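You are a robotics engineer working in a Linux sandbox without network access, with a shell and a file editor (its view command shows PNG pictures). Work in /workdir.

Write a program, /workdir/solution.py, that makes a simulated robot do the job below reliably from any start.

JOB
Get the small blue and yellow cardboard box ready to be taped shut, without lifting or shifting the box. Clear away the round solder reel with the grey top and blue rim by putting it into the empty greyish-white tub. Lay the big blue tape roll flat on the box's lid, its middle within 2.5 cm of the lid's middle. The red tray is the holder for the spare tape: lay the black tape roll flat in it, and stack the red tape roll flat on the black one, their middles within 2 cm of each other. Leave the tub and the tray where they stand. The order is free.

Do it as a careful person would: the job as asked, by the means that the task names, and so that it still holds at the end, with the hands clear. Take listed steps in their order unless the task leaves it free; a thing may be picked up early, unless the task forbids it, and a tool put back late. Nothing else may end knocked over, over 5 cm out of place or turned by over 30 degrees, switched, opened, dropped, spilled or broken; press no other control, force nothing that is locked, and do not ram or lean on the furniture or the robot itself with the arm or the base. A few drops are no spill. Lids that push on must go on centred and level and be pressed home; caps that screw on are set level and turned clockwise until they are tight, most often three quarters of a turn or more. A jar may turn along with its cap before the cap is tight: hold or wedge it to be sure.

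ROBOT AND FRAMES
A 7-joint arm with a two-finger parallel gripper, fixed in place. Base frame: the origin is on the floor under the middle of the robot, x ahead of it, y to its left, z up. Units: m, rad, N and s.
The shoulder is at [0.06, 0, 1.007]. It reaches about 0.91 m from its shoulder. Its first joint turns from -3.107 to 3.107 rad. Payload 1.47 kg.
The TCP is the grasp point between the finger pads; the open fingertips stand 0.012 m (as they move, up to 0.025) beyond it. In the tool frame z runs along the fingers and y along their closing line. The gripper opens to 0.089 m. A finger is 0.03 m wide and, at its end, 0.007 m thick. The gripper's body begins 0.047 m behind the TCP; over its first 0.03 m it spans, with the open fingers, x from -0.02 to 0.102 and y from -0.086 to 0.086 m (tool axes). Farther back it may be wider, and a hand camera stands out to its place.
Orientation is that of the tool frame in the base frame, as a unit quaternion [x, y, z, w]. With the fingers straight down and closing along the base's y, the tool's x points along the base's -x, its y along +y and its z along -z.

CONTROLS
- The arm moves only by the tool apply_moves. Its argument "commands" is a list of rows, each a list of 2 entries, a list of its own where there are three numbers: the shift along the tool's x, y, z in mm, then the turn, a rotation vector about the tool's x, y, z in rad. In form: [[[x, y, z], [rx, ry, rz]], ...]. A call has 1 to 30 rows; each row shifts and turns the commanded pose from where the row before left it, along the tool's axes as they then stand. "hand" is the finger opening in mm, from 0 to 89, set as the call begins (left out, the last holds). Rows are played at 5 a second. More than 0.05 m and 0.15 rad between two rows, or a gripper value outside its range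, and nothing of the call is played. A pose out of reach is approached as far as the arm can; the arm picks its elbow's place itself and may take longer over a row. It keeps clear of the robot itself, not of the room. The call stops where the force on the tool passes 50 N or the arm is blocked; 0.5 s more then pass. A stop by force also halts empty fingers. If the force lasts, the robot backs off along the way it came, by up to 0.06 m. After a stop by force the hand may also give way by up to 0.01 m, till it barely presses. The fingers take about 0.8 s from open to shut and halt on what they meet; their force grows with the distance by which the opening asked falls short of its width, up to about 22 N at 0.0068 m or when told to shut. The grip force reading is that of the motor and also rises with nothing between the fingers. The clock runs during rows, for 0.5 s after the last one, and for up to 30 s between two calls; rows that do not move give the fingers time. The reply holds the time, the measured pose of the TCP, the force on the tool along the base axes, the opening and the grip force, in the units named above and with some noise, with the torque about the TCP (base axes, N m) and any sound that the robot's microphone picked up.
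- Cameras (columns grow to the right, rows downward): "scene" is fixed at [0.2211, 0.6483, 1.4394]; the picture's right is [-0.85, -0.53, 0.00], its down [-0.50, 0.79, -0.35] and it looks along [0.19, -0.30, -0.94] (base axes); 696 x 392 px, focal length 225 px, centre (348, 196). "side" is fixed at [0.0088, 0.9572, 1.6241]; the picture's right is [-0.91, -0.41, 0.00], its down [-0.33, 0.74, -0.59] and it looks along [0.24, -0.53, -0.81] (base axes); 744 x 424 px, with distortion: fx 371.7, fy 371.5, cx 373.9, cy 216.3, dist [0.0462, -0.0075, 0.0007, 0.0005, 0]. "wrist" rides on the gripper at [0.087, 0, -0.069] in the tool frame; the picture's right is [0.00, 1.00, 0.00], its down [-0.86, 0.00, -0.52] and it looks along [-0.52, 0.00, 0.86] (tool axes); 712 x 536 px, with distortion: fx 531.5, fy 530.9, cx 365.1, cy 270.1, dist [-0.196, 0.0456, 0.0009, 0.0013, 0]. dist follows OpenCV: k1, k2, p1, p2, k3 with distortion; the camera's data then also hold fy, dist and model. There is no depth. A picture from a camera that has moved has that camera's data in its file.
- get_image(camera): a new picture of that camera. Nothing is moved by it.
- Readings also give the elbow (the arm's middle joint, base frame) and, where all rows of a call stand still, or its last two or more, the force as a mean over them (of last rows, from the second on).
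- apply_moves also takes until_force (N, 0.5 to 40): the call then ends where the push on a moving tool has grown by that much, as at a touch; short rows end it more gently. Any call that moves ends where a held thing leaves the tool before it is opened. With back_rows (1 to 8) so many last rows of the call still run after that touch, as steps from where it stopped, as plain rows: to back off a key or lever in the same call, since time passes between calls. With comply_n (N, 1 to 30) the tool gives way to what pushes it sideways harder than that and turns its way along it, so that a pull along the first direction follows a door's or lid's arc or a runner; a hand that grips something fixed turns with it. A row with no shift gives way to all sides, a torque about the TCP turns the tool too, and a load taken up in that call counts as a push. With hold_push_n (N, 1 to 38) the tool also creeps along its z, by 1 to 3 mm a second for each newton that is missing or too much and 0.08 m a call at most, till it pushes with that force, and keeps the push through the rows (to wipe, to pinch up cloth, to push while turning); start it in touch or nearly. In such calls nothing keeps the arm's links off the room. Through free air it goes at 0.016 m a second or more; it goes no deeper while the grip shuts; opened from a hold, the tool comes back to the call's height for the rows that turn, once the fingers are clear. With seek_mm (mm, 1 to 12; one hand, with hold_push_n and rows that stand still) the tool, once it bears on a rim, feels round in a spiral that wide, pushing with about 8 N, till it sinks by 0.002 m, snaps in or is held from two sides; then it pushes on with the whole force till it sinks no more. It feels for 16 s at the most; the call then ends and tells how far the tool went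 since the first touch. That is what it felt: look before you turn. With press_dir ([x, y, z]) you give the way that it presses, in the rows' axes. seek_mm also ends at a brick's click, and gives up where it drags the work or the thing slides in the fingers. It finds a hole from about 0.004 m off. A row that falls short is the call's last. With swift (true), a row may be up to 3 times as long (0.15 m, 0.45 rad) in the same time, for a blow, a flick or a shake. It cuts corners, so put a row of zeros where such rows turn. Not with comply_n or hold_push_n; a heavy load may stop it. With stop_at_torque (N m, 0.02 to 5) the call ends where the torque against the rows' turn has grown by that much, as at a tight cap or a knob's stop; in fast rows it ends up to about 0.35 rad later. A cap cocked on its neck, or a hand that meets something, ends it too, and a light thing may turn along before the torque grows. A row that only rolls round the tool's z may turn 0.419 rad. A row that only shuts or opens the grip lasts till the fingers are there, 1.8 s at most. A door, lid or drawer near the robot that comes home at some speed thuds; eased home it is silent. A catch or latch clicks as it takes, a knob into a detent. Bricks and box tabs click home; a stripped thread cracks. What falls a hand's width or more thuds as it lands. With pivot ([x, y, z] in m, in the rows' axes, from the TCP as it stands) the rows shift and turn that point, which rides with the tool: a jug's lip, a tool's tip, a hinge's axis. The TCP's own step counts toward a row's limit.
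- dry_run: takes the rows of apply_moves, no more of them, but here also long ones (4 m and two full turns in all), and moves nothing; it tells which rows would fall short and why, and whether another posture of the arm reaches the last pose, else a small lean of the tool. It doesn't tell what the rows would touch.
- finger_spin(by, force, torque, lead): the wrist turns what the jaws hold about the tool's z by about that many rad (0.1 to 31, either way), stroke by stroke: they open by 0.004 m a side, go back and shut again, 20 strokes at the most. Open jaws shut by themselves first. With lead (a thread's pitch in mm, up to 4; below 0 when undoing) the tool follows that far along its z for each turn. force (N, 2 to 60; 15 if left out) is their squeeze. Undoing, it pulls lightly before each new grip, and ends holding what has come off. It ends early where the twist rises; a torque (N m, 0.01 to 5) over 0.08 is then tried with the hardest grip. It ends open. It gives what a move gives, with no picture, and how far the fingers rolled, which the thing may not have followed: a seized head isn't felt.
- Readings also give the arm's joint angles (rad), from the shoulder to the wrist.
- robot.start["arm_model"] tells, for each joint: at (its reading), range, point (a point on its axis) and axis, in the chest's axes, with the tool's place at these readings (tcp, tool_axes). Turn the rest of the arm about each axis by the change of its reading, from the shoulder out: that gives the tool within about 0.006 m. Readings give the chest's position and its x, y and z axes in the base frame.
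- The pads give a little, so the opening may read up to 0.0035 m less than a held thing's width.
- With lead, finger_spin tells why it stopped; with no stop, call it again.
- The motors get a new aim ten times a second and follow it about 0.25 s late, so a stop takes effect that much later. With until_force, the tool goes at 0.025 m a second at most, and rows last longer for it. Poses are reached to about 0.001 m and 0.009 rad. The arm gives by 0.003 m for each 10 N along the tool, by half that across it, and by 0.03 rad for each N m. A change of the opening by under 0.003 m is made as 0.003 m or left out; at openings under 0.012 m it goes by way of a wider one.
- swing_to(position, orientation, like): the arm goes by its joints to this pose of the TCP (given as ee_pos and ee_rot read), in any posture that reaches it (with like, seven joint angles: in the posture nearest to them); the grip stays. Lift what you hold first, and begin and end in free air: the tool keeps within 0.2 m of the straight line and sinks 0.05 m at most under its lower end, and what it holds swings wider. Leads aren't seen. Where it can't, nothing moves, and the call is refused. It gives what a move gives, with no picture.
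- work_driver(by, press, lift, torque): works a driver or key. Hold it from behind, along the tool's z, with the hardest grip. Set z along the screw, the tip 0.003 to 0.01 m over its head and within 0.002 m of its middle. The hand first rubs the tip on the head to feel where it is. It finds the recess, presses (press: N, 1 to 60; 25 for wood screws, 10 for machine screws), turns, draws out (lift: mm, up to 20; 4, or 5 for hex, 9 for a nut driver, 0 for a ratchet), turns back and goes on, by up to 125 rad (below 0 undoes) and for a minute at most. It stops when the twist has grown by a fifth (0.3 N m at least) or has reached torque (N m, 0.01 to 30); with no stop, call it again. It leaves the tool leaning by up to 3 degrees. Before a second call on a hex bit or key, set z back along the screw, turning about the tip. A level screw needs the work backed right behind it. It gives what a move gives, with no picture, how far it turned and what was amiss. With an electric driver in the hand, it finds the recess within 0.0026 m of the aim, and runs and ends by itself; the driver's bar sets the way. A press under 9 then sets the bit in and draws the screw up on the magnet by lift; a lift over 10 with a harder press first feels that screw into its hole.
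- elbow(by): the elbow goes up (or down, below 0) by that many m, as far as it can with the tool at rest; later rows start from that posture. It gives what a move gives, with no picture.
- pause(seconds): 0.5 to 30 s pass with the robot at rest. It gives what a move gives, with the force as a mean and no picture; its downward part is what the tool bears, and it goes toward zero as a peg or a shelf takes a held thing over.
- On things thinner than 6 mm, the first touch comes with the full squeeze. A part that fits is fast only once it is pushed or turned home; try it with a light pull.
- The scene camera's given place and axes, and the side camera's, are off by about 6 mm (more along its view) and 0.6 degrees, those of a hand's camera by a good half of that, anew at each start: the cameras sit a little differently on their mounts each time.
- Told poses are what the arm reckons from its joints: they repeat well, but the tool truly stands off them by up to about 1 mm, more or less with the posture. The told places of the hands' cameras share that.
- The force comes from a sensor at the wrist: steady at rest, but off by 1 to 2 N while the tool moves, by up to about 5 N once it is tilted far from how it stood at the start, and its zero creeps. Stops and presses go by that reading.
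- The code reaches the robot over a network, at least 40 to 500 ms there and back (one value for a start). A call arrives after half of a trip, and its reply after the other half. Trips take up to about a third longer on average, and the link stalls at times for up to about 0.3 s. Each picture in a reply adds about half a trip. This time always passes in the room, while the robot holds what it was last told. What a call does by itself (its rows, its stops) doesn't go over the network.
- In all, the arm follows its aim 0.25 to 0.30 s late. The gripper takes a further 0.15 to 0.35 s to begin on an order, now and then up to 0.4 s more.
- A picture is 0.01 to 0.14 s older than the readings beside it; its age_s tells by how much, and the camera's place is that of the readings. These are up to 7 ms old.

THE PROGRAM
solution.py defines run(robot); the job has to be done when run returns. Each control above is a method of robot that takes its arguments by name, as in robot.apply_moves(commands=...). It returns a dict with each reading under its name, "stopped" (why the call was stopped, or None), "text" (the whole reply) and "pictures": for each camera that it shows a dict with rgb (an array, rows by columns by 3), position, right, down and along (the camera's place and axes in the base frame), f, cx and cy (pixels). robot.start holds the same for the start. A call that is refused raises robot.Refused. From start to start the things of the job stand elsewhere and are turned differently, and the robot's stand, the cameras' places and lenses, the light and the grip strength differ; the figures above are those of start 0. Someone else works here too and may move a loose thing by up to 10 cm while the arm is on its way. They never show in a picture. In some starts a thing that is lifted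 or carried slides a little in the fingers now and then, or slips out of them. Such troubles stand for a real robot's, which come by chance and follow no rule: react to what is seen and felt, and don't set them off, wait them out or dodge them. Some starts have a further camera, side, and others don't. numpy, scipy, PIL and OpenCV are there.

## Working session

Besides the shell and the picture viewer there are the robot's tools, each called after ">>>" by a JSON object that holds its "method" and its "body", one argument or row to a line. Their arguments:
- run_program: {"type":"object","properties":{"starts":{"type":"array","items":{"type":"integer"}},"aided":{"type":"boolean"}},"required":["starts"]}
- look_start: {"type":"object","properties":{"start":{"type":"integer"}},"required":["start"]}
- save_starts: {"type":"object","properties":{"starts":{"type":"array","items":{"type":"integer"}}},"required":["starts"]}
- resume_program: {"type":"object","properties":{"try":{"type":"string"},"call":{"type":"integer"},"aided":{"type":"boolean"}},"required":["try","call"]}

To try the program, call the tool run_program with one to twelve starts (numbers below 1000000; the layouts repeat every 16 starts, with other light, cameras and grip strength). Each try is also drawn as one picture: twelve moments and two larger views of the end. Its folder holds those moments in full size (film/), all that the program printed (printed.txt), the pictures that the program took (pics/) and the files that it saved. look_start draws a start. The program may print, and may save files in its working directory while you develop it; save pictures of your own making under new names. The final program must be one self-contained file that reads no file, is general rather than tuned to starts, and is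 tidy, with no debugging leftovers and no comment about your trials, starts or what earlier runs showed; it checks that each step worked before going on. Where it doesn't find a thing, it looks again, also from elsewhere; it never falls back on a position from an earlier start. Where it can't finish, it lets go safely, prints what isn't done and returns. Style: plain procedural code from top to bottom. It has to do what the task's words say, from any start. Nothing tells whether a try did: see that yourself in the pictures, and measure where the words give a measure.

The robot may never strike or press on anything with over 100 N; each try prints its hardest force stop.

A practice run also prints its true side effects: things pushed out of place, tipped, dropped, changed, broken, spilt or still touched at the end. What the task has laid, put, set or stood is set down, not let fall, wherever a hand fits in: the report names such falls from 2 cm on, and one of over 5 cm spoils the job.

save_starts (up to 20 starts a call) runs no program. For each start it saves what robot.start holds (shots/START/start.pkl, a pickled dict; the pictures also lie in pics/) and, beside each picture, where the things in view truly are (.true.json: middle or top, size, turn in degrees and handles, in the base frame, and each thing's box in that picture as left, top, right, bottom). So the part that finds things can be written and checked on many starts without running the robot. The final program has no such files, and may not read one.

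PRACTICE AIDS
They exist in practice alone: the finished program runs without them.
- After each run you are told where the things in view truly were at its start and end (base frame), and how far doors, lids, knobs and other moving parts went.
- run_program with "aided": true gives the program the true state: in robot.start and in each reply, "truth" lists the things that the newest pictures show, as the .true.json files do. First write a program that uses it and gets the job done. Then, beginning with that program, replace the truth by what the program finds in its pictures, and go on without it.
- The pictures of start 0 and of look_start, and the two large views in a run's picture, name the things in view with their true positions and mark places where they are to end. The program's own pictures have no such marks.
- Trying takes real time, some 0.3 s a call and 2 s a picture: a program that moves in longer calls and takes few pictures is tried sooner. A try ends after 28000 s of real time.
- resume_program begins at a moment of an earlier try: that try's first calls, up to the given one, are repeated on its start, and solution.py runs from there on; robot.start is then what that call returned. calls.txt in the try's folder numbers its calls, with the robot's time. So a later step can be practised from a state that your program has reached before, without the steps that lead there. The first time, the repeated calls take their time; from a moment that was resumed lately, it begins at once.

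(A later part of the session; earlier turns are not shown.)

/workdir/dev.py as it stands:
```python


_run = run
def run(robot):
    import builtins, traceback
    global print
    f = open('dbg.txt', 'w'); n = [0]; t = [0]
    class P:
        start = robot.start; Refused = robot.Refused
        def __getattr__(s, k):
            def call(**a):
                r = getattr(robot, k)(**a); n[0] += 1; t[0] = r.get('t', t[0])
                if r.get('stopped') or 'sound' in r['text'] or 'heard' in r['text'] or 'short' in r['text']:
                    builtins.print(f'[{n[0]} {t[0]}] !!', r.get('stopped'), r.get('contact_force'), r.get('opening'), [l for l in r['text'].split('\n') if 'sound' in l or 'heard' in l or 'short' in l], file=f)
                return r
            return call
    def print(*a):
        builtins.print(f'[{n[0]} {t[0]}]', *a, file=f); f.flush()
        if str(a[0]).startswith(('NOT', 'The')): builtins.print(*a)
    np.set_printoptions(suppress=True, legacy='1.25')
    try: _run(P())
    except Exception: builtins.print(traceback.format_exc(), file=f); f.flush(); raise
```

```bash
cd /workdir && wc -l main.py dev.py && cat main.py
```

```text
  839 main.py
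   22 dev.py
  861 total
"""Clears the solder reel into the tub, lays the blue roll on the box and stacks the spare tapes in the tray.

Everything is found with the hand camera, by fitting outlines of known size to the edges in its pictures.
A pose of the tool is (x, y, z, yaw, lean): yaw is the heading of the camera's side of the hand, and lean
tips the fingers that way, which lengthens the reach.
"""
import cv2
import numpy as np
from scipy.spatial.transform import Rotation

UP = np.array([0.0, 0.0, 1.0])
RISE = np.array([0.0, 0.0, 1.0, 0.0, 0.0])
STILL = [[0.0, 0.0, 0.0], [0.0, 0.0, 0.0]]
STEPS = [('black', 'tray'), ('red', 'black'), ('reel', 'tub'), ('blue', 'box')]
WORDS = {'black': 'lay the black tape in the tray', 'red': 'stack the red tape on the black one',
         'reel': 'put the solder reel into the tub', 'blue': 'lay the blue roll on the box'}

CAMERA_AT = np.array([0.0869, 0.0, -0.0696])
CAMERA_AXES = np.array([[0.0, -0.8558, -0.5173], [1.0, 0.0, 0.0], [0.0, -0.5173, 0.8558]])
CAMERA_DOWN = 0.54      # the lean at which the camera looks straight down
WIDE_OPEN = 0.089
SAFE_HEIGHT = 0.20      # of the TCP over the bench: the fingers pass over the bottles
CARRY_HEIGHT = 0.045    # of a carried thing over the bench: it passes over the low clutter
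TRAY_FLOOR = 0.004

# width: what the jaws take; approach: their opening on the way down; bite: how far the pads reach below the
# top; aside: how far the thing's middle lies from the TCP. The blue roll is too wide and is taken by its wall.
GRIPS = {'black': {'width': 0.062, 'approach': 0.080, 'bite': 0.014, 'aside': 0.0},
         'red': {'width': 0.062, 'approach': 0.080, 'bite': 0.014, 'aside': 0.0},
         'reel': {'width': 0.057, 'approach': 0.076, 'bite': 0.007, 'aside': 0.0},
         'blue': {'width': 0.023, 'approach': 0.046, 'bite': 0.022, 'aside': 0.0352}}


# ------------------------------------------------------------------ outlines of the things and of the hand

GREEN, VALUE, RED, BLUE = range(4)


def circle(radius, channel=GREEN, sign=1, count=48):
    """Edge points as rows (x, y, z, tangent, channel); sign is 1 where the inside is the brighter side."""
    angle = np.arange(count) * 2 * np.pi / count
    c, s, o = np.cos(angle), np.sin(angle), np.zeros(count)
    return np.column_stack([radius * c, radius * s, o, -sign * s, sign * c, o, o + channel])


def line(start, end, channel, count):
    """Edge points along a line whose left side is the brighter one."""
    start, end = np.array(start, float), np.array(end, float)
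    along = (end - start) / np.linalg.norm(end - start)
    return np.array([[*point, *along, channel] for point in np.linspace(start, end, count)])


def rectangle(length, width, corner, channel):
    a, b, c = length / 2, width / 2, corner
    sides = [((c - a, -b), (a - c, -b)), ((a, c - b), (a, b - c)),
             ((a - c, b), (c - a, b)), ((-a, b - c), (-a, c - b))]
    return np.vstack([line((*start, 0), (*end, 0), channel, 20) for start, end in sides])


TAPE_CORE = np.vstack([circle(0.0204), circle(0.01715, sign=-1)])

# A thing's place is the middle of its top. rests: heights over the bench at which to look for its foot;
# face: a radius at which it shows its colour; turns: how many headings to try for one that is not round.
THINGS = {
    'black': {'radius': 0.031, 'height': 0.019, 'rests': (0.002, 0.026), 'face': 0.026, 'edges': TAPE_CORE},
    'red': {'radius': 0.031, 'height': 0.019, 'rests': (0.002, 0.026), 'face': 0.026,
            'edges': np.vstack([TAPE_CORE, circle(0.0311, RED)])},
    'blue': {'radius': 0.047, 'height': 0.030, 'rests': (0.0, 0.015, 0.030), 'face': 0.039,
             'edges': np.vstack([circle(0.0305), circle(0.0278, sign=-1), circle(0.0468, BLUE)])},
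    'reel': {'radius': 0.0285, 'height': 0.024, 'rests': (0.004, 0.030), 'face': 0.027,
             'edges': np.vstack([circle(0.0255), circle(0.0255, BLUE, -1), circle(0.0068, RED, count=12)])},
    'tub': {'radius': 0.042, 'height': 0.060, 'rests': (0.0,), 'face': 0.036,
            'edges': np.vstack([circle(0.0417, count=72), circle(0.0383, sign=-1, count=36)])},
    'box': {'radius': 0.040, 'height': 0.030, 'rests': (0.0,), 'face': 0.038, 'turns': 24,
            'edges': rectangle(0.080, 0.090, 0.003, VALUE)},
    'tray': {'radius': 0.055, 'height': 0.018, 'rests': (0.0,), 'face': 0.048, 'turns': 24, 'rounded': 0.0012,
             'edges': rectangle(0.110, 0.115, 0.014, RED)},
    'red-capped bottle': {'radius': 0.027, 'height': 0.151, 'rests': (0.0,), 'face': 0.008,
                          'edges': circle(0.015, RED)},
    'blue-capped bottle': {'radius': 0.027, 'height': 0.151, 'rests': (0.0,), 'face': 0.008,
                           'edges': circle(0.015, BLUE)},
}


def tip_length(opening):
    """How far the fingertips stand beyond the TCP; they swing on links of 55 mm."""
    return np.sqrt(0.055 ** 2 - (opening / 2 - 0.009) ** 2) - 0.030


def finger_outline(opening):
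    """The fingers' outline as the hand camera sees it, in the tool frame."""
    y, z = opening / 2, tip_length(opening)
    right = np.vstack([line((0.0145, y + 0.003, z - 0.0015), (0.0145, y + 0.0055, z - 0.0015), VALUE, 8),
                       line((0.016, y + 0.0065, z - 0.005), (0.016, y + 0.0065, z - 0.013), VALUE, 10),
                       line((-0.010, y, z - 0.001), (0.011, y, z - 0.001), VALUE, 14),
                       line((-0.015, y, z - 0.018), (-0.015, y, z - 0.006), VALUE, 10)])
    return np.vstack([right, right * [1, -1, 1, -1, 1, -1, 1]])


def hand_points(opening):
    """Points on the outside of the fingers, the links, the body and the camera, in the tool frame."""
    y, z = opening / 2, tip_length(opening)
    slices = [(-0.015, 0.015, y + 0.007, z), (-0.012, 0.012, y + 0.014, z - 0.012),
              (-0.015, 0.015, y + 0.018, z - 0.04), (-0.008, 0.008, 0.060 + 0.3 * opening, -0.045),
              (-0.008, 0.008, 0.060 + 0.3 * opening, -0.075)]
    points = [(x, side * half, depth) for back, front, half, depth in slices
              for x in (back, 0.0, front) for side in (-1, 1)]
    blocks = [(-0.027, 0.027, 0.055, -0.047), (-0.033, 0.033, 0.055, -0.09), (-0.038, 0.038, 0.052, -0.13),
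              (-0.040, 0.040, 0.058, -0.17), (-0.057, -0.03, 0.019, -0.08), (-0.057, -0.03, 0.019, -0.12),
              (0.07, 0.112, 0.018, -0.06), (0.03, 0.112, 0.018, -0.10)]
    points += [(x, across, depth) for back, front, half, depth in blocks
               for x in np.linspace(back, front, 4) for across in np.linspace(-half, half, 5)]
    return np.array(points)


def body_points(name, place, turn, margin=0.0):
    """Points round the top and the foot of a round thing."""
    thing = THINGS[name]
    ring = circle(thing['radius'] + margin, count=20)[:, :3]
    return place + np.vstack([ring + margin * UP, ring - (thing['height'] + margin) * UP]) @ turn.T


def yaw_matrix(yaw):
    return Rotation.from_rotvec(yaw * UP).as_matrix()


def orientation(pose):
    return Rotation.from_euler('ZY', [pose[3], -pose[4]]).as_matrix() * [1, -1, -1]


# ------------------------------------------------------------------ finding things in pictures

def project(view, points):
    """The pixels of points in the base frame."""
    local = (points - view['place']) @ view['axes']
    depth = np.maximum(local[..., 2], 0.01)
    x, y = local[..., 0] / depth, local[..., 1] / depth
    k1, k2, p1, p2, k3 = view['dist']
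    r2 = x * x + y * y
    gain = 1 + r2 * (k1 + r2 * (k2 + r2 * k3))
    u = x * gain + 2 * p1 * x * y + p2 * (r2 + 2 * x * x)
    v = y * gain + 2 * p2 * x * y + p1 * (r2 + 2 * y * y)
    return np.clip(np.stack([u, v], -1) * view['focal'] + view['centre'], -9999, 9999)


def sample(image, pixels):
    """An image's values at a grid of pixels; 0 outside it."""
    return cv2.remap(image, pixels.astype(np.float32), None, cv2.INTER_LINEAR)


def hide(view, points):
    """Marks the part of the picture that a convex body covers."""
    cv2.fillConvexPoly(view['free'], cv2.convexHull(project(view, points).round().astype(np.int32)), 0)


def make_view(picture, opening, mount_error):
    """A hand camera picture with its geometry, its colour channels and the part the fingers leave free."""
    axes = np.column_stack([picture[key] for key in ('right', 'down', 'along')])
    tool = Rotation.from_matrix(axes @ CAMERA_AXES.T).as_matrix()
    r, g, b = np.moveaxis(cv2.GaussianBlur(picture['rgb'].astype(np.float32), (0, 0), 0.7), -1, 0)
    view = {'place': picture['position'] + tool @ mount_error, 'axes': axes,
            'tcp': picture['position'] - tool @ CAMERA_AT, 'tool': tool,
            'focal': np.array([picture['f'], picture.get('fy', picture['f'])]),
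            'centre': np.array([picture['cx'], picture['cy']]) - 0.5, 'dist': picture.get('dist', np.zeros(5)),
            'rgb': picture['rgb'], 'free': np.ones(r.shape, np.float32),
            'channels': [g, np.maximum(np.maximum(r, g), b), r - np.maximum(g, b), b - np.maximum(r, g)]}
    profile = ((-0.001, 0.001), (0.008, 0.001), (0.013, -0.015), (0.025, -0.05), (-0.001, -0.05))
    for side in (-1, 1):
        finger = [(x, side * (opening / 2 + y), tip_length(opening) + z) for x in (-0.017, 0.017) for y, z in profile]
        hide(view, view['tcp'] + np.array(finger) @ tool.T)
    return view


def measure_edges(view, edges, place, turn, span):
    """For each point of an outline: its pixel, the way to its bright side, the offset and the strength of the
    picture's edge within about span pixels, and whether the point is in view."""
    points = place + edges[:, :3] @ turn.T
    pixels = project(view, points)
    along = project(view, points + 0.0005 * edges[:, 3:6] @ turn.T) - pixels
    normal = along[:, ::-1] * [1, -1] / (np.linalg.norm(along, axis=1, keepdims=True) + 1e-9)
    steps = np.arange(-2 * np.ceil(span) - 3, 2 * np.ceil(span) + 4) / 2
    probes = pixels[:, None] + steps[None, :, None] * normal[:, None]
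    profile = np.zeros(probes.shape[:2], np.float32)
    for channel in np.unique(edges[:, 6]).astype(int):
        rows = edges[:, 6] == channel
        profile[rows] = sample(view['channels'][channel], probes[rows])
    free = sample(view['free'], probes) > 0.99
    slope = (profile[:, 4:] - profile[:, :-4]) * (free[:, 4:] & free[:, :-4])
    before, at, after, steps = slope[:, :-2], slope[:, 1:-1], slope[:, 2:], steps[3:-3]
    peaks = at * (at >= before) * (at > after) * np.exp(-0.5 * (steps / span) ** 2)
    best = np.arange(len(edges)), peaks.argmax(1)
    bend = np.minimum(before[best] - 2 * at[best] + after[best], -1e-6)
    offset = steps[best[1]] + np.clip(0.25 * (before[best] - after[best]) / bend, -0.25, 0.25)
    middle = free.shape[1] // 2
    shown = free[:, middle - 4:middle + 5].all(1)
    return pixels, normal, offset, at[best] * (peaks[best] > 0) * shown, shown


def fit(view, edges, place, turn, slack, spans, tolerance=0.0005):
    """Moves an outline onto the picture's edges; slack tells what shifts (m) and turns (rad) are likely.
    Returns its pose, the share of its visible points that lie on an edge, and the share that is visible."""
    slack, change = np.array(slack, float), np.zeros(6)

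    def moved(by):
        return place + by[:3] * slack[:3], turn @ Rotation.from_rotvec(by[3:] * slack[3:]).as_matrix()

    for span in spans:
        pixels, normal, offset, strength, _ = measure_edges(view, edges, *moved(change), span)
        nudged = [moved(change + nudge) for nudge in 1e-3 * np.eye(6)]
        jacobian = np.column_stack([((project(view, p + edges[:, :3] @ r.T) - pixels) * normal).sum(1) / 1e-3
                                    for p, r in nudged])
        step = np.zeros(6)
        for scale in (span, span / 2, span / 4, span / 4):
            weight = np.clip(strength / 15, 0, 1) / (1 + ((offset - jacobian @ step) / scale) ** 2) ** 2 / span ** 2
            step = np.linalg.solve(jacobian.T @ (jacobian * weight[:, None]) + np.eye(6),
                                   jacobian.T @ (weight * offset) - change)
        change = change + step
    end_place, end_turn = moved(change)
    limit = max(1.0, tolerance * view['focal'][0] / np.linalg.norm(end_place - view['place']))
    _, _, offset, strength, shown = measure_edges(view, edges, end_place, end_turn, limit + 2)
    agree = np.clip(strength / 12, 0, 1) * (np.abs(offset) < limit)
    return end_place, end_turn, agree.sum() / max(shown.sum(), 1), shown.mean()


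def find_mount_error(pictures, opening):
    """How the camera sits off its told place, from where it sees the fingers against a changing background."""
    view = make_view(dict(pictures[0], rgb=np.max([p['rgb'] for p in pictures], 0)), opening, np.zeros(3))
    view['free'][:] = 1
    place, _, match, _ = fit(view, finger_outline(opening), view['tcp'], view['tool'],
                             [0.01, 0.01, 0.01, 0, 0, 0], (30, 20, 12, 6, 4, 4))
    return view['tool'].T @ (view['tcp'] - place) * (match > 0.6)


def plane_pixels(view, centre, half, cell):
    """A square grid on the level plane through centre, and its pixels."""
    axis = np.arange(-round(half / cell), round(half / cell) + 1) * cell
    grid = np.stack(np.broadcast_arrays(axis[None, :], axis[:, None], 0.0), -1) + centre
    return grid, project(view, grid)


def gaze_point(view, height):
    along = view['axes'][:, 2]
    return view['place'] + along * (height - view['place'][2]) / along[2]


def find_bench_height(views):
    """The height of the plane on which neighbouring pictures show the same grain."""
    def agreement(height, cell):
        total = 0.0
        for pair in zip(views, views[1:]):
            centre, product = np.mean([gaze_point(view, height) for view in pair], 0), 1.0
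            for view in pair:
                pixels = plane_pixels(view, centre, 0.24, cell)[1]
                flat = sample(cv2.GaussianBlur(view['channels'][GREEN], (0, 0), 400 * cell), pixels)
                grain = np.tanh((flat - cv2.GaussianBlur(flat, (0, 0), 2.5)) / 4)
                product = product * grain * cv2.erode(sample(view['free'], pixels), np.ones((7, 7)))
            total += product.sum()
        return total

    rough = max(np.arange(0.60, 0.88, 0.008), key=lambda height: agreement(height, 0.005))
    return max(rough + np.arange(-8, 9) * 0.001, key=lambda height: agreement(height, 0.002))


def candidates(view, name, centre, half):
    """The few poses on a level plane at which the picture's slopes suit a thing's outline best."""
    thing = THINGS[name]
    cell = 0.003 if 'turns' in thing else 0.0015
    size = int(np.linalg.norm(thing['edges'][:, :2], axis=1).max() / cell) + 2
    grid, pixels = plane_pixels(view, centre, half + size * cell, cell)
    free = cv2.erode(sample(view['free'], pixels), np.ones((3, 3))) > 0.99
    blur = 0.5 * cell * view['focal'][0] / max(view['place'][2] - centre[2], 0.05)
    turns = [yaw_matrix(np.pi * k / thing.get('turns', 1)) for k in range(thing.get('turns', 1))]
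< truncated lines 277-536 >
... obstacles(job, without):
    """What stands on the bench, as upright cylinders (x, y, radius, top)."""
    rows = [(0.0, 0.0, 0.0, 0.0)]
    for name, seen in job['seen'].items():
        if name in without:
            continue
        thing, place = THINGS[name], seen['place']
        if name != 'tray':
            rows.append((place[0], place[1], thing['radius'], place[2] + thing['radius'] * tilt_of(seen)))
        if 'turns' in thing:
            rows += [(x, y, 0.002, z) for x, y, z in place + thing['edges'][::2, :3] @ seen['turn'].T]
    return np.array(rows)


def tilt_of(seen):
    return np.linalg.norm(seen['turn'][:2, 2])


def clearance(cylinders, pose, points):
    """The least distance between the cylinders and points that ride with the tool."""
    points = pose[:3] + points @ orientation(pose).T
    beside = np.linalg.norm(points[:, None, :2] - cylinders[:, :2], axis=2) - cylinders[:, 2]
    above = points[:, None, 2] - cylinders[:, 3]
    return (np.hypot(np.maximum(beside, 0), np.maximum(above, 0)) + np.minimum(np.maximum(beside, above), 0)).min()


def crowding(cylinders, pose, points):
    return (max(0.03 - clearance(cylinders, pose, points), 0) / 0.01) ** 2


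def grasp_pose(job, name, yaw, lean, side):
    """The tool's pose for gripping a thing where it was last seen."""
    grip, seen = GRIPS[name], job['seen'][name]
    pose = np.array([0.0, 0.0, 0.0, yaw, lean])
    tool, axis = orientation(pose), seen['turn'][:, 2]
    corner_drop = 0.015 * abs(tool[:, 0] @ axis)
    bite = min(grip['bite'], THINGS[name]['height'] - 0.003 - corner_drop)
    pose[:3] = seen['place'] - bite * axis - side * grip['aside'] * tool[:, 1] - tip_length(grip['width']) * tool[:, 2]
    return pose


def hold_of(name, seen, tcp, tool):
    """A thing's pose in the tool frame."""
    return {'name': name, 'place': tool.T @ (seen['place'] - tcp), 'turn': tool.T @ seen['turn']}


def level_lean(hold):
    """The lean at which a held thing lies level."""
    return np.arctan2(hold['turn'][0, 2], -hold['turn'][2, 2])


def release_pose(job, hold, target, yaw):
    """The tool's pose at which a held thing rests on its target. The fingers do not fit into the tub beside
    the reel, so there they stop just over the rim with the reel hanging inside."""
    pose = np.array([0.0, 0.0, 0.0, yaw, level_lean(hold)])
    tool, goal = orientation(pose), job['seen'][target]['place']
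    body = body_points(hold['name'], tool @ hold['place'], tool @ hold['turn'])
    pose[:2] = (goal - body.mean(0))[:2]
    if target == 'tub':
        pose[2] = goal[2] + 0.001 - (hand_points(GRIPS[hold['name']]['width']) @ tool[2]).min()
    else:
        pose[2] = (job['bench'] + TRAY_FLOOR if target == 'tray' else goal[2]) - body[:, 2].min()
    return pose


def plan_release(job, hold, target, yaw_now):
    """The best heading for setting a held thing down, and its cost."""
    name = hold['name']
    cylinders = obstacles(job, (name, target, 'tray' if target == 'black' else None))
    hand, heading = hand_points(GRIPS[name]['approach']), azimuth(job, job['seen'][target]['place'])
    options = [(np.inf, heading)]
    for turn in np.radians(np.arange(-120, 121, 15)):
        pose = release_pose(job, hold, target, heading + turn)
        if within_reach(job, pose) and within_reach(job, at_least(pose, job['bench'] + SAFE_HEIGHT)):
            cost = 0.4 * abs(turn) + 0.1 * abs(heading + turn - yaw_now) + crowding(cylinders, pose, hand)
            options.append((cost, heading + turn))
    return min(options)


def plan_grasp(job, name, target):
    """The heading, lean and side for a grip that is in reach and clear of the neighbours at both ends."""
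    seen, grip = job['seen'][name], GRIPS[name]
    cylinders = obstacles(job, (name, 'box' if name == 'reel' and lies_on_box(job, name) else None))
    hand, heading = hand_points(grip['approach']), azimuth(job, seen['place'])
    options = []
    for side in (-1, 1) if grip['aside'] else (0,):
        for lean in np.arange(0.0, 0.66, 0.05):
            for turn in np.radians(np.arange(-140, 141, 10)):
                pose = grasp_pose(job, name, heading + turn, lean, side)
                if within_reach(job, pose) and within_reach(job, at_least(pose, job['bench'] + SAFE_HEIGHT)):
                    cost = 0.4 * abs(turn) + 3 * lean + crowding(cylinders, pose, hand)
                    cost += 20 * abs(orientation(pose)[:, 1] @ seen['turn'][:, 2])
                    cost += sum(2 * np.cos(pose[3] - yaw) ** 2 for other, yaw in job['failed grips'] if other == name)
                    options.append((cost, pose[3], lean, side))
    best, releases = (np.inf, None), {}
    for cost, yaw, lean, side in sorted(options):
        if cost >= best[0]:
            break
        pose = grasp_pose(job, name, yaw, lean, side)
        hold = hold_of(name, seen, pose[:3], orientation(pose))
        key = round(level_lean(hold), 2), side
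        if key not in releases:
            releases[key] = plan_release(job, hold, target, yaw)[0] + 10 * max(-key[0], key[0] - 0.6, 0)
        if cost + releases[key] < best[0]:
            best = (cost + releases[key], (yaw, lean, side))
    return best[1]


def lies_on_box(job, name):
    return 'box' in job['seen'] and np.linalg.norm((job['seen'][name]['place'] - job['seen']['box']['place'])[:2]) < 0.04


def plan_carry(job, hold, start, goal):
    """Waypoints for a low way from above one pose to above another that keeps hand and load off everything."""
    cylinders = obstacles(job, (hold['name'],))
    body = body_points(hold['name'], hold['place'], hold['turn'])
    points = np.vstack([hand_points(GRIPS[hold['name']]['width']), body])
    hang = -min((body @ orientation(pose)[2]).min() for pose in (start, goal))
    way = (goal - start)[:2]
    across = np.array([-way[1], way[0], 0, 0, 0]) / max(np.linalg.norm(way), 1e-6)
    for height in job['bench'] + hang + np.arange(CARRY_HEIGHT, 0.19, 0.015):
        first, last = at_least(start, height), at_least(goal, height)
        middle = (first + last) / 2
        for between in [[]] + [[np.r_[(middle + bow * across)[:3], turned[3:]]]
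                               for bow in (0, 0.03, -0.03) for turned in (middle, first, last)]:
            route = [first] + between + [last]
            poses = np.vstack([np.linspace(a, b, 15) for a, b in zip(route, route[1:])])
            if all(clearance(cylinders, pose, points) > 0.013 and within_reach(job, pose) for pose in poses):
                return route
    return [first, last]


# ------------------------------------------------------------------ picking up and setting down

def holding(job, name):
    return abs(job['reply']['opening'] - GRIPS[name]['width']) < 0.006


def see_hold(job, view, hold):
    """Updates how a thing sits in the fingers, and hides it from further searches in that picture."""
    name = hold['name']
    place, turn = view['tcp'] + view['tool'] @ hold['place'], view['tool'] @ hold['turn']
    found = refine(view, name, place, turn, 0.01, 0.05)
    if found is None or found['match'] < 0.8:
        shifts = [view['tool'] @ (x, 0, z) for x in (-0.006, 0, 0.006) for z in (0, 0.006)]
        found = max([found] + [refine_tilted(view, name, place + shift, turn) for shift in shifts], key=quality)
    if found:
        hold.update(hold_of(name, found, view['tcp'], view['tool']))
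        place, turn = found['place'], found['turn']
    print(f'  hold {name}:', hold['place'].round(4), hold['turn'][:, 2].round(2), found and (round(found['match'], 2), round(found['shown'], 2)), job['reply']['opening'])  # DEBUG
    hide(view, body_points(name, place, turn, 0.002))


def pick_up(job, name, target):
    """Grips a thing and returns how it sits in the fingers, or None with the hand open and raised."""
    grip = GRIPS[name]
    for _ in range(3):
        plan, expected = plan_grasp(job, name, target), job['seen'][name]['place']
        if plan is None:
            return None
        print(f'  plan {name}:', np.round(plan, 2), 'clear', round(clearance(obstacles(job, (name,)), grasp_pose(job, name, *plan), hand_points(grip['approach'])), 3))  # DEBUG
        set_hand(job, WIDE_OPEN)
        if not travel(job, grasp_pose(job, name, *plan) + (grip['bite'] + 0.05) * RISE):
            return None
        set_hand(job, grip['approach'])
        if not sight(job, take_view(job), name):
            return None
        if np.linalg.norm(job['seen'][name]['place'] - expected) < 0.008:
            break
    else:
        return None
    pose, expected = grasp_pose(job, name, *plan), job['seen'][name]['place']
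    move(job, pose + (grip['bite'] + 0.03) * RISE)
    arrived = move(job, pose, pace=0.004, until_force=4)
    view = take_view(job)
    still_there = sight(job, view, name) and np.linalg.norm(job['seen'][name]['place'] - expected) < 0.005
    if arrived and still_there:
        set_hand(job, 0.0)
        if holding(job, name):
            hold = hold_of(name, job['seen'][name], view['tcp'], view['tool'])
            hold['place'][1] = plan[2] * grip['aside']
            hold['origin'] = pose
            return hold
        set_hand(job, grip['approach'])
    print('  grip failed', arrived, still_there, job['reply']['opening'], job['reply']['stopped'])  # DEBUG
    if still_there:
        job['failed grips'].append((name, plan[0]))
    move(job, at_least(current_pose(job), job['bench'] + SAFE_HEIGHT))
    return None


def carry(job, hold, goal):
    """Carries the load to above a pose. Tells whether it is still in the fingers there."""
    for pose in plan_carry(job, hold, current_pose(job), goal):
        print('  carry', pose.round(3))  # DEBUG
        if not (move(job, pose, pace=0.02) or holding(job, hold['name']) and move(job, pose, pace=0.02)):
            return False
    return holding(job, hold['name'])


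def lower_and_let_go(job, hold, pose, overshoot):
    """Lowers the load until it touches, opens the fingers a little and draws the hand up."""
    name = hold['name']
    if move(job, pose + 0.006 * RISE, pace=0.004, until_force=4):
        move(job, pose - overshoot * RISE, pace=0.001, until_force=3)
    print('  lowered', ((current_pose(job) - pose)[:3] * 1000).round(1), job['reply']['contact_force'], job['reply']['opening'], job['reply']['stopped'])  # DEBUG
    if not holding(job, name):
        return
    here = current_pose(job)
    if here[2] > pose[2] + 0.008 and overshoot == 0:
        return
    set_hand(job, GRIPS[name]['width'] + (0.016 if GRIPS[name]['aside'] else 0.009))
    job['seen'][name] = {'place': here[:3] + orientation(here) @ hold['place'], 'turn': np.eye(3)}
    move(job, here + 0.04 * RISE, pace=0.008)
    job['hold'] = None


def bring(job, hold, target):
    """Carries a held thing to its target and sets it down there."""
    name = hold['name']
    for attempt in range(4):
        cost, yaw = plan_release(job, hold, target, current_pose(job)[3])
        if cost == np.inf:
            return
        pose, expected = release_pose(job, hold, target, yaw), job['seen'][target]['place']
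        back = (0.015 + 0.055 * pose[4]) * np.array([np.cos(yaw), np.sin(yaw), 0, 0, 0])
        if not carry(job, hold, pose - back + (0.04 + 0.04 * attempt) * RISE):
            return
        view = take_view(job)
        see_hold(job, view, hold)
        if sight(job, view, target) and np.linalg.norm(job['seen'][target]['place'] - expected) < 0.015:
            pose = release_pose(job, hold, target, yaw)
            move(job, at_least(pose, current_pose(job)[2]), pace=0.01)
            if holding(job, name):
                lower_and_let_go(job, hold, pose, 0.0 if target == 'tub' else 0.008)
            return


def free_hand(job):
    """Ends with an empty hand: what is still held goes back where it came from, what fell is looked for below."""
    hold = job['hold']
    if hold and holding(job, hold['name']) and carry(job, hold, hold['origin'] + 0.02 * RISE):
        lower_and_let_go(job, hold, hold['origin'], 0.008)
    if job['hold']:
        here = current_pose(job)
        print(f"The {hold['name']} left the fingers.", here.round(3), job['reply']['opening'], job['reply']['stopped'])
        below = here[:3] + orientation(here) @ hold['place']
        below[2] = job['bench'] + THINGS[hold['name']]['height']
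        job['seen'][hold['name']] = {'place': below, 'turn': np.eye(3)}
        job['hold'] = None
    move(job, at_least(current_pose(job), job['bench'] + SAFE_HEIGHT))
    set_hand(job, WIDE_OPEN)


# ------------------------------------------------------------------ the job

def lies_right(job, name, target):
    """Whether the last sightings show a thing where it belongs."""
    seen, goal = job['seen'][name], job['seen'][target]['place']
    off = np.linalg.norm((seen['place'] - goal)[:2])
    if target == 'tub':
        return off < 0.025 and seen['place'][2] < goal[2] - 0.005
    rest = job['bench'] + TRAY_FLOOR if target == 'tray' else goal[2]
    flat = tilt_of(seen) < 0.1 and abs(seen['place'][2] - THINGS[name]['height'] - rest) < 0.007
    return flat and off < {'tray': 0.018, 'black': 0.012, 'box': 0.015}[target]


def do_step(job, name, target):
    """Moves one thing to its target until a look shows it there."""
    for attempt in range(8):
        if target not in job['seen'] and not locate(job, target):
            return False
        if (attempt > 0 or name not in job['seen'] or lies_right(job, name, target)) and not locate(job, name):
            return False
        if lies_right(job, name, target):
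            return True
        if attempt < 7:
            job['hold'] = pick_up(job, name, target)
            if job['hold']:
                bring(job, job['hold'], target)
            free_hand(job)
    return False


def begin(robot):
    model = robot.start['arm_model']
    joints = np.array(model['point']) + robot.start['chest position']
    fingers = np.array(model['tool_axes'])[:, 2]
    hand = np.array(model['tcp']) + robot.start['chest position'] - joints[5]
    return {'robot': robot, 'reply': robot.start, 'shoulder': joints[1],
            'arm length': np.linalg.norm(joints[3] - joints[1]) + np.linalg.norm(joints[5] - joints[3]),
            'hand length': hand @ fingers, 'wrist offset': np.linalg.norm(np.cross(hand, fingers)),
            'bench': robot.start['ee_pos'][2] - SAFE_HEIGHT, 'seen': {}, 'hold': None, 'failed grips': []}


def run(robot):
    job = begin(robot)
    survey(job, list(THINGS))
    print('mount', job['mount error'].round(4), 'bench', round(job['bench'], 4), {k: v['place'].round(3).tolist() for k, v in job['seen'].items()})  # DEBUG
    settle_bench_height(job)
    print('bench', job['bench'])  # DEBUG
    done = {}
    for name, target in STEPS:
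        needs = {'red': 'black', 'blue': 'reel'}.get(name)
        done[name] = done.get(needs, True) and do_step(job, name, target)
    free_hand(job)
    for name, _ in STEPS:
        print('Done:' if done[name] else 'NOT done:', WORDS[name])
```

```bash
cd /workdir && cat dev.py && ls && ls runs | tail -5
```

```text
_run = run
def run(robot):
    import builtins, traceback
    global print
    f = open('dbg.txt', 'w'); n = [0]; t = [0]
    class P:
        start = robot.start; Refused = robot.Refused
        def __getattr__(s, k):
            def call(**a):
                r = getattr(robot, k)(**a); n[0] += 1; t[0] = r.get('t', t[0])
                if r.get('stopped') or 'sound' in r['text'] or 'heard' in r['text'] or 'short' in r['text']:
                    builtins.print(f'[{n[0]} {t[0]}] !!', r.get('stopped'), r.get('contact_force'), r.get('opening'), [l for l in r['text'].split('\n') if 'sound' in l or 'heard' in l or 'short' in l], file=f)
                return r
            return call
    def print(*a):
        builtins.print(f'[{n[0]} {t[0]}]', *a, file=f); f.flush()
        if str(a[0]).startswith(('NOT', 'The')): builtins.print(*a)
    np.set_printoptions(suppress=True, legacy='1.25')
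    try: _run(P())
    except Exception: builtins.print(traceback.format_exc(), file=f); f.flush(); raise
data.py
dev.py
explib.py
logm.py
main.py
mont.py
pics
runs
shots
show.py
solution.py
start0
tmp
vis.py
005_start28
005_start29
005_start30
005_start31
006_start32
```

```bash
cd /workdir && sed -n 272,540p main.py
```

```text
    turns = [yaw_matrix(np.pi * k / thing.get('turns', 1)) for k in range(thing.get('turns', 1))]
    scores = np.zeros((len(turns), *free.shape), np.float32)
    for channel in np.unique(thing['edges'][:, 6]).astype(int):
        edges = thing['edges'][thing['edges'][:, 6] == channel]
        flat = sample(cv2.GaussianBlur(view['channels'][channel], (0, 0), blur), pixels)
        slopes = np.array([cv2.Sobel(flat, cv2.CV_32F, 1 - k, k) / 4 for k in (0, 1)])
        slopes *= free / np.sqrt((slopes ** 2).sum(0) + 15 ** 2)
        for score, turn in zip(scores, turns):
            cells = np.round(edges[:, :3] @ turn.T / cell).astype(int) + size
            bright = np.cross(UP, edges[:, 3:6] @ turn.T) / len(thing['edges'])
            for k in (0, 1):
                kernel = np.zeros((2 * size + 1, 2 * size + 1), np.float32)
                np.add.at(kernel, (cells[:, 1], cells[:, 0]), bright[:, k])
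                score += cv2.filter2D(slopes[k], -1, kernel, borderType=cv2.BORDER_CONSTANT)
    best, found = scores.max(0) * (np.abs(grid - centre).max(-1) <= half), []
    while len(found) < 3 and best.max() > 0.12:
        row, column = np.unravel_index(best.argmax(), best.shape)
        turn = turns[scores[:, row, column].argmax()]
        found.append([(grid[row, column], turn @ yaw_matrix(extra)) for extra in (0, np.pi / 2)[:len(turns)]])
        cv2.circle(best, (int(column), int(row)), int(0.009 / cell), 0, -1)
    return sum(found, [])


def ring_colours(view, place, turn, radius):
    pixels = project(view, place + circle(radius)[None, :, :3] @ turn.T)
    free = sample(view['free'], pixels)[0] > 0.99
    return sample(view['rgb'], pixels)[0][free] + 1.0 if free.any() else np.ones((1, 3))


def colour_suits(view, name, place, turn):
    colours = ring_colours(view, place, turn, THINGS[name]['face'])
    r, g, b = face = np.median(colours, 0)
    grey = np.ptp(face) < 0.25 * face.max() + 6
    if name == 'black':
        core = np.median(ring_colours(view, place, turn, 0.0188), 0)
        return grey and core[0] > 1.15 * r and core[0] > 1.05 * core[2]
    if name == 'reel':
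        label = np.median(ring_colours(view, place, turn, 0.019), 0)
        return b / r > 1.08 * label[2] / label[0] and np.ptp(label) < 0.3 * label.max() and label[1] > 1.1 * g
    if name == 'tub':
        return grey
    if name == 'box':
        return np.mean((colours[:, 2] > 1.25 * colours[:, 0]) | (colours[:, 2] > 245)) > 0.3
    if name.startswith('blue'):
        return b > 1.15 * r and b > 1.08 * g
    return r > 1.2 * max(g, b)


def refine(view, name, place, turn, lift=0.005, tilt=0.0):
    """Fits a thing near a guessed pose. Returns a sighting, or None if the picture does not bear it out."""
    thing = THINGS[name]
    scale = view['focal'][0] / np.linalg.norm(place - view['place'])
    spans = np.maximum(scale * np.array([0.004, 0.003, 0.002, 0.0015, 0.001, 0.0007]), 2)
    slack = [0.01, 0.01, lift, tilt, tilt, 0.2 * ('turns' in thing)]
    place, turn, match, shown = fit(view, thing['edges'], place, turn, slack, spans, thing.get('rounded', 0.0005))
    if match < 0.62 or shown < 0.3 or not colour_suits(view, name, place, turn):
        return None
    return {'place': place, 'turn': turn, 'match': match, 'shown': shown}


def quality(sighting):
    return sighting['match'] * np.sqrt(sighting['shown']) if sighting else 0.0


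def refine_tilted(view, name, place, turn):
    """Like refine, for a thing that may have tipped some way."""
    tilts = [np.zeros(3)] + [size * way[:3] for size in (0.25, 0.5) for way in circle(1.0, count=6)]
    return max((refine(view, name, place, turn @ Rotation.from_rotvec(tilt).as_matrix(), 0.01, 0.2)
                for tilt in tilts), key=quality)


def detect(view, name, bench, near=None, half=0.38):
    """The best sighting of a thing in one picture, or None."""
    thing, guesses = THINGS[name], []
    for rest in thing['rests']:
        height = bench + rest + thing['height']
        centre = gaze_point(view, height) if near is None else np.array([near[0], near[1], height])
        guesses += candidates(view, name, centre, half)
    best = max((refine(view, name, *guess) for guess in guesses), key=quality, default=None)
    if name in GRIPS and near is not None and (best is None or best['match'] < 0.8):
        tilted = max((refine_tilted(view, name, *guess) for guess in guesses), key=quality, default=None)
        if tilted and tilted['match'] > 0.75 and quality(tilted) > quality(best) + 0.1:
            best = tilted
    return best


# ------------------------------------------------------------------ moving the arm

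def azimuth(job, place):
    return np.arctan2(place[1] - job['shoulder'][1], place[0] - job['shoulder'][0])


def current_pose(job):
    """The measured pose, with the yaw counted the way the last joint is wound."""
    place = np.array(job['reply']['ee_pos'])
    tool = Rotation.from_quat(job['reply']['ee_rot']).as_matrix()
    wound = azimuth(job, place) - job['reply']['joint angles'][6]
    yaw = wound + (np.arctan2(tool[0, 1], -tool[1, 1]) - wound + np.pi) % (2 * np.pi) - np.pi
    return np.array([*place, yaw, np.arctan2(tool[2, 0], -tool[2, 2])])


def within_reach(job, pose):
    fingers = orientation(pose)[:, 2]
    wrist = pose[:3] - job['hand length'] * fingers - job['shoulder']
    along = wrist @ fingers
    across = np.linalg.norm(wrist - along * fingers) - job['wrist offset']
    return np.hypot(along, across) < job['arm length'] - 0.012


def move(job, goal, pace=0.03, **options):
    """Takes the tool straight to a pose, pace metres a row on average. Tells whether it got there."""
    start = current_pose(job)
    count = int(max(np.linalg.norm((goal - start)[:3]) / pace, np.linalg.norm((goal - start)[3:]) / 0.085)) + 1
    shares = np.linspace(0, 1, count + 1)[1:]
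    if 'until_force' not in options:
        shares = (1 - np.cos(np.pi * shares)) / 2
    for first in range(0, count, 30):
        place, tool = np.array(job['reply']['ee_pos']), Rotation.from_quat(job['reply']['ee_rot']).as_matrix()
        rows = []
        for share in shares[first:first + 30]:
            pose = start + share * (goal - start)
            shift, turn = tool.T @ (pose[:3] - place), Rotation.from_matrix(tool.T @ orientation(pose)).as_rotvec()
            shift, turn = shift / max(1, np.linalg.norm(shift) / 0.049), turn / max(1, np.linalg.norm(turn) / 0.149)
            rows.append([(1000 * shift).tolist(), turn.tolist()])
            place, tool = place + tool @ shift, tool @ Rotation.from_rotvec(turn).as_matrix()
        job['reply'] = job['robot'].apply_moves(commands=rows, **options)
        if job['reply']['stopped']:
            return False
    miss = current_pose(job) - goal
    return np.linalg.norm(miss[:3]) < 0.01 and np.linalg.norm(miss[3:]) < 0.06


def set_hand(job, opening):
    """Opens or shuts the fingers and returns the opening at which they came to rest."""
    job['reply'] = job['robot'].apply_moves(commands=[STILL], hand=1000 * opening)
    for _ in range(3):
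        before = job['reply']['opening']
        if abs(before - opening) < 0.002:
            break
        job['reply'] = job['robot'].apply_moves(commands=[STILL])
        if abs(job['reply']['opening'] - before) < 0.0005:
            break
    return job['reply']['opening']


def at_least(pose, height):
    return pose + max(height - pose[2], 0) * RISE


def travel(job, goal):
    """Takes the empty hand to a pose, passing above everything on the bench."""
    height = job['bench'] + SAFE_HEIGHT
    start = current_pose(job)
    if np.linalg.norm((goal - start)[:2]) < 0.015 and np.linalg.norm((goal - start)[3:]) < 0.05:
        return move(job, goal)
    if start[2] < height - 0.005:
        move(job, at_least(start, height))
    start, over = current_pose(job), at_least(goal, height)
    if start[2] < height - 0.02:
        return False
    if not all(within_reach(job, pose) for pose in np.linspace(start, over, 12)[1:]):
        middle = (start + over) / 2
        middle[:2] += 0.2 * (job['shoulder'][:2] - middle[:2])
        move(job, middle)
    return (move(job, over) or move(job, over)) and (goal[2] >= height or move(job, goal))


# ------------------------------------------------------------------ looking

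def take_view(job):
    picture = job['robot'].get_image(camera='wrist')['pictures']['wrist']
    return make_view(picture, job['reply']['opening'], job['mount error'])


def camera_pose(job, point, yaw, lean, distance):
    """The tool's pose at which the camera looks at a point from a distance."""
    pose = np.array([0.0, 0.0, 0.0, yaw, lean])
    pose[:3] = point - orientation(pose) @ (CAMERA_AT + distance * CAMERA_AXES[:, 2])
    return pose


def sweep(job, headings, radius, lean):
    """Pictures from high up, along an arc round the robot."""
    headings = np.radians(headings)
    here, pictures = azimuth(job, current_pose(job)), []
    for heading in headings if abs(headings[0] - here) < abs(headings[-1] - here) else headings[::-1]:
        spot = job['shoulder'] + radius * np.array([np.cos(heading), np.sin(heading), 0.0]) + 0.11 * UP
        travel(job, np.array([*spot, heading, lean]))
        pictures.append(job['robot'].get_image(camera='wrist')['pictures']['wrist'])
    return pictures


def note_sightings(job, views, names):
    """Keeps the best sighting of each thing; returns those that no picture shows."""
    missing = []
    for name in names:
        best = max((detect(view, name, job['bench']) for view in views), key=quality)
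        if quality(best) > 0.55:
            job['seen'][name] = best
        else:
            missing.append(name)
    return missing


def survey(job, names):
    """Looks over the bench for some things, from further places while any is missing."""
    set_hand(job, WIDE_OPEN)
    for headings, radius, lean in (((15, 40, 65, 90), 0.56, CAMERA_DOWN), ((10, 28, 52, 78, 104), 0.70, 0.65),
                                   ((10, 32, 54, 76, 98, 120), 0.45, 0.50)):
        pictures = sweep(job, headings, radius, lean)
        first = 'mount error' not in job
        if first:
            job['mount error'] = find_mount_error(pictures, job['reply']['opening'])
        views = [make_view(picture, job['reply']['opening'], job['mount error']) for picture in pictures]
        if first:
            job['bench'] = find_bench_height(views)
        names = note_sightings(job, views, names)
        if not names:
            break
    for name in names:
        job['seen'].pop(name, None)
    return not names


def sight(job, view, name):
    """Looks for a thing in a close picture, where it was last seen and round about, and keeps what is found."""
    last = job['seen'][name]
    found = refine(view, name, last['place'], last['turn'])
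    if found is None or found['match'] < 0.85:
        found = max(found, detect(view, name, job['bench'], last['place'], 0.15), key=quality)
    if found:
        job['seen'][name] = found
    print(f'  sight {name}:', found and (found['place'].round(4), found['turn'][:, 2].round(2), round(found['match'], 2), round(found['shown'], 2)))  # DEBUG
    return found


def locate(job, name):
    """Finds a thing with the empty hand: from above its last place, from higher up, then anywhere on the bench."""
    for distance, lean in ((0.28, 0.3), (0.40, CAMERA_DOWN), (None, None), (0.28, 0.45)):
        if distance is None:
            survey(job, [name])
        elif name in job['seen']:
            place = job['seen'][name]['place']
            poses = [camera_pose(job, place, azimuth(job, place), more, distance) for more in np.arange(lean, 0.9, 0.08)]
            pose = next((pose for pose in poses if within_reach(job, pose)), poses[-1])
            travel(job, at_least(pose, job['bench'] + SAFE_HEIGHT))
            found = sight(job, take_view(job), name)
            if found and found['shown'] > 0.6:
                return True
    return False


def settle_bench_height(job):
    """A close look at the tray tells the bench's height better than the survey does."""
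    if locate(job, 'tray'):
        job['bench'] = job['seen']['tray']['place'][2] - THINGS['tray']['height']


# ------------------------------------------------------------------ planning

def obstacles(job, without):
    """What stands on the bench, as upright cylinders (x, y, radius, top)."""
    rows = [(0.0, 0.0, 0.0, 0.0)]
    for name, seen in job['seen'].items():
        if name in without:
            continue
        thing, place = THINGS[name], seen['place']
        if name != 'tray':
            rows.append((place[0], place[1], thing['radius'], place[2] + thing['radius'] * tilt_of(seen)))
```

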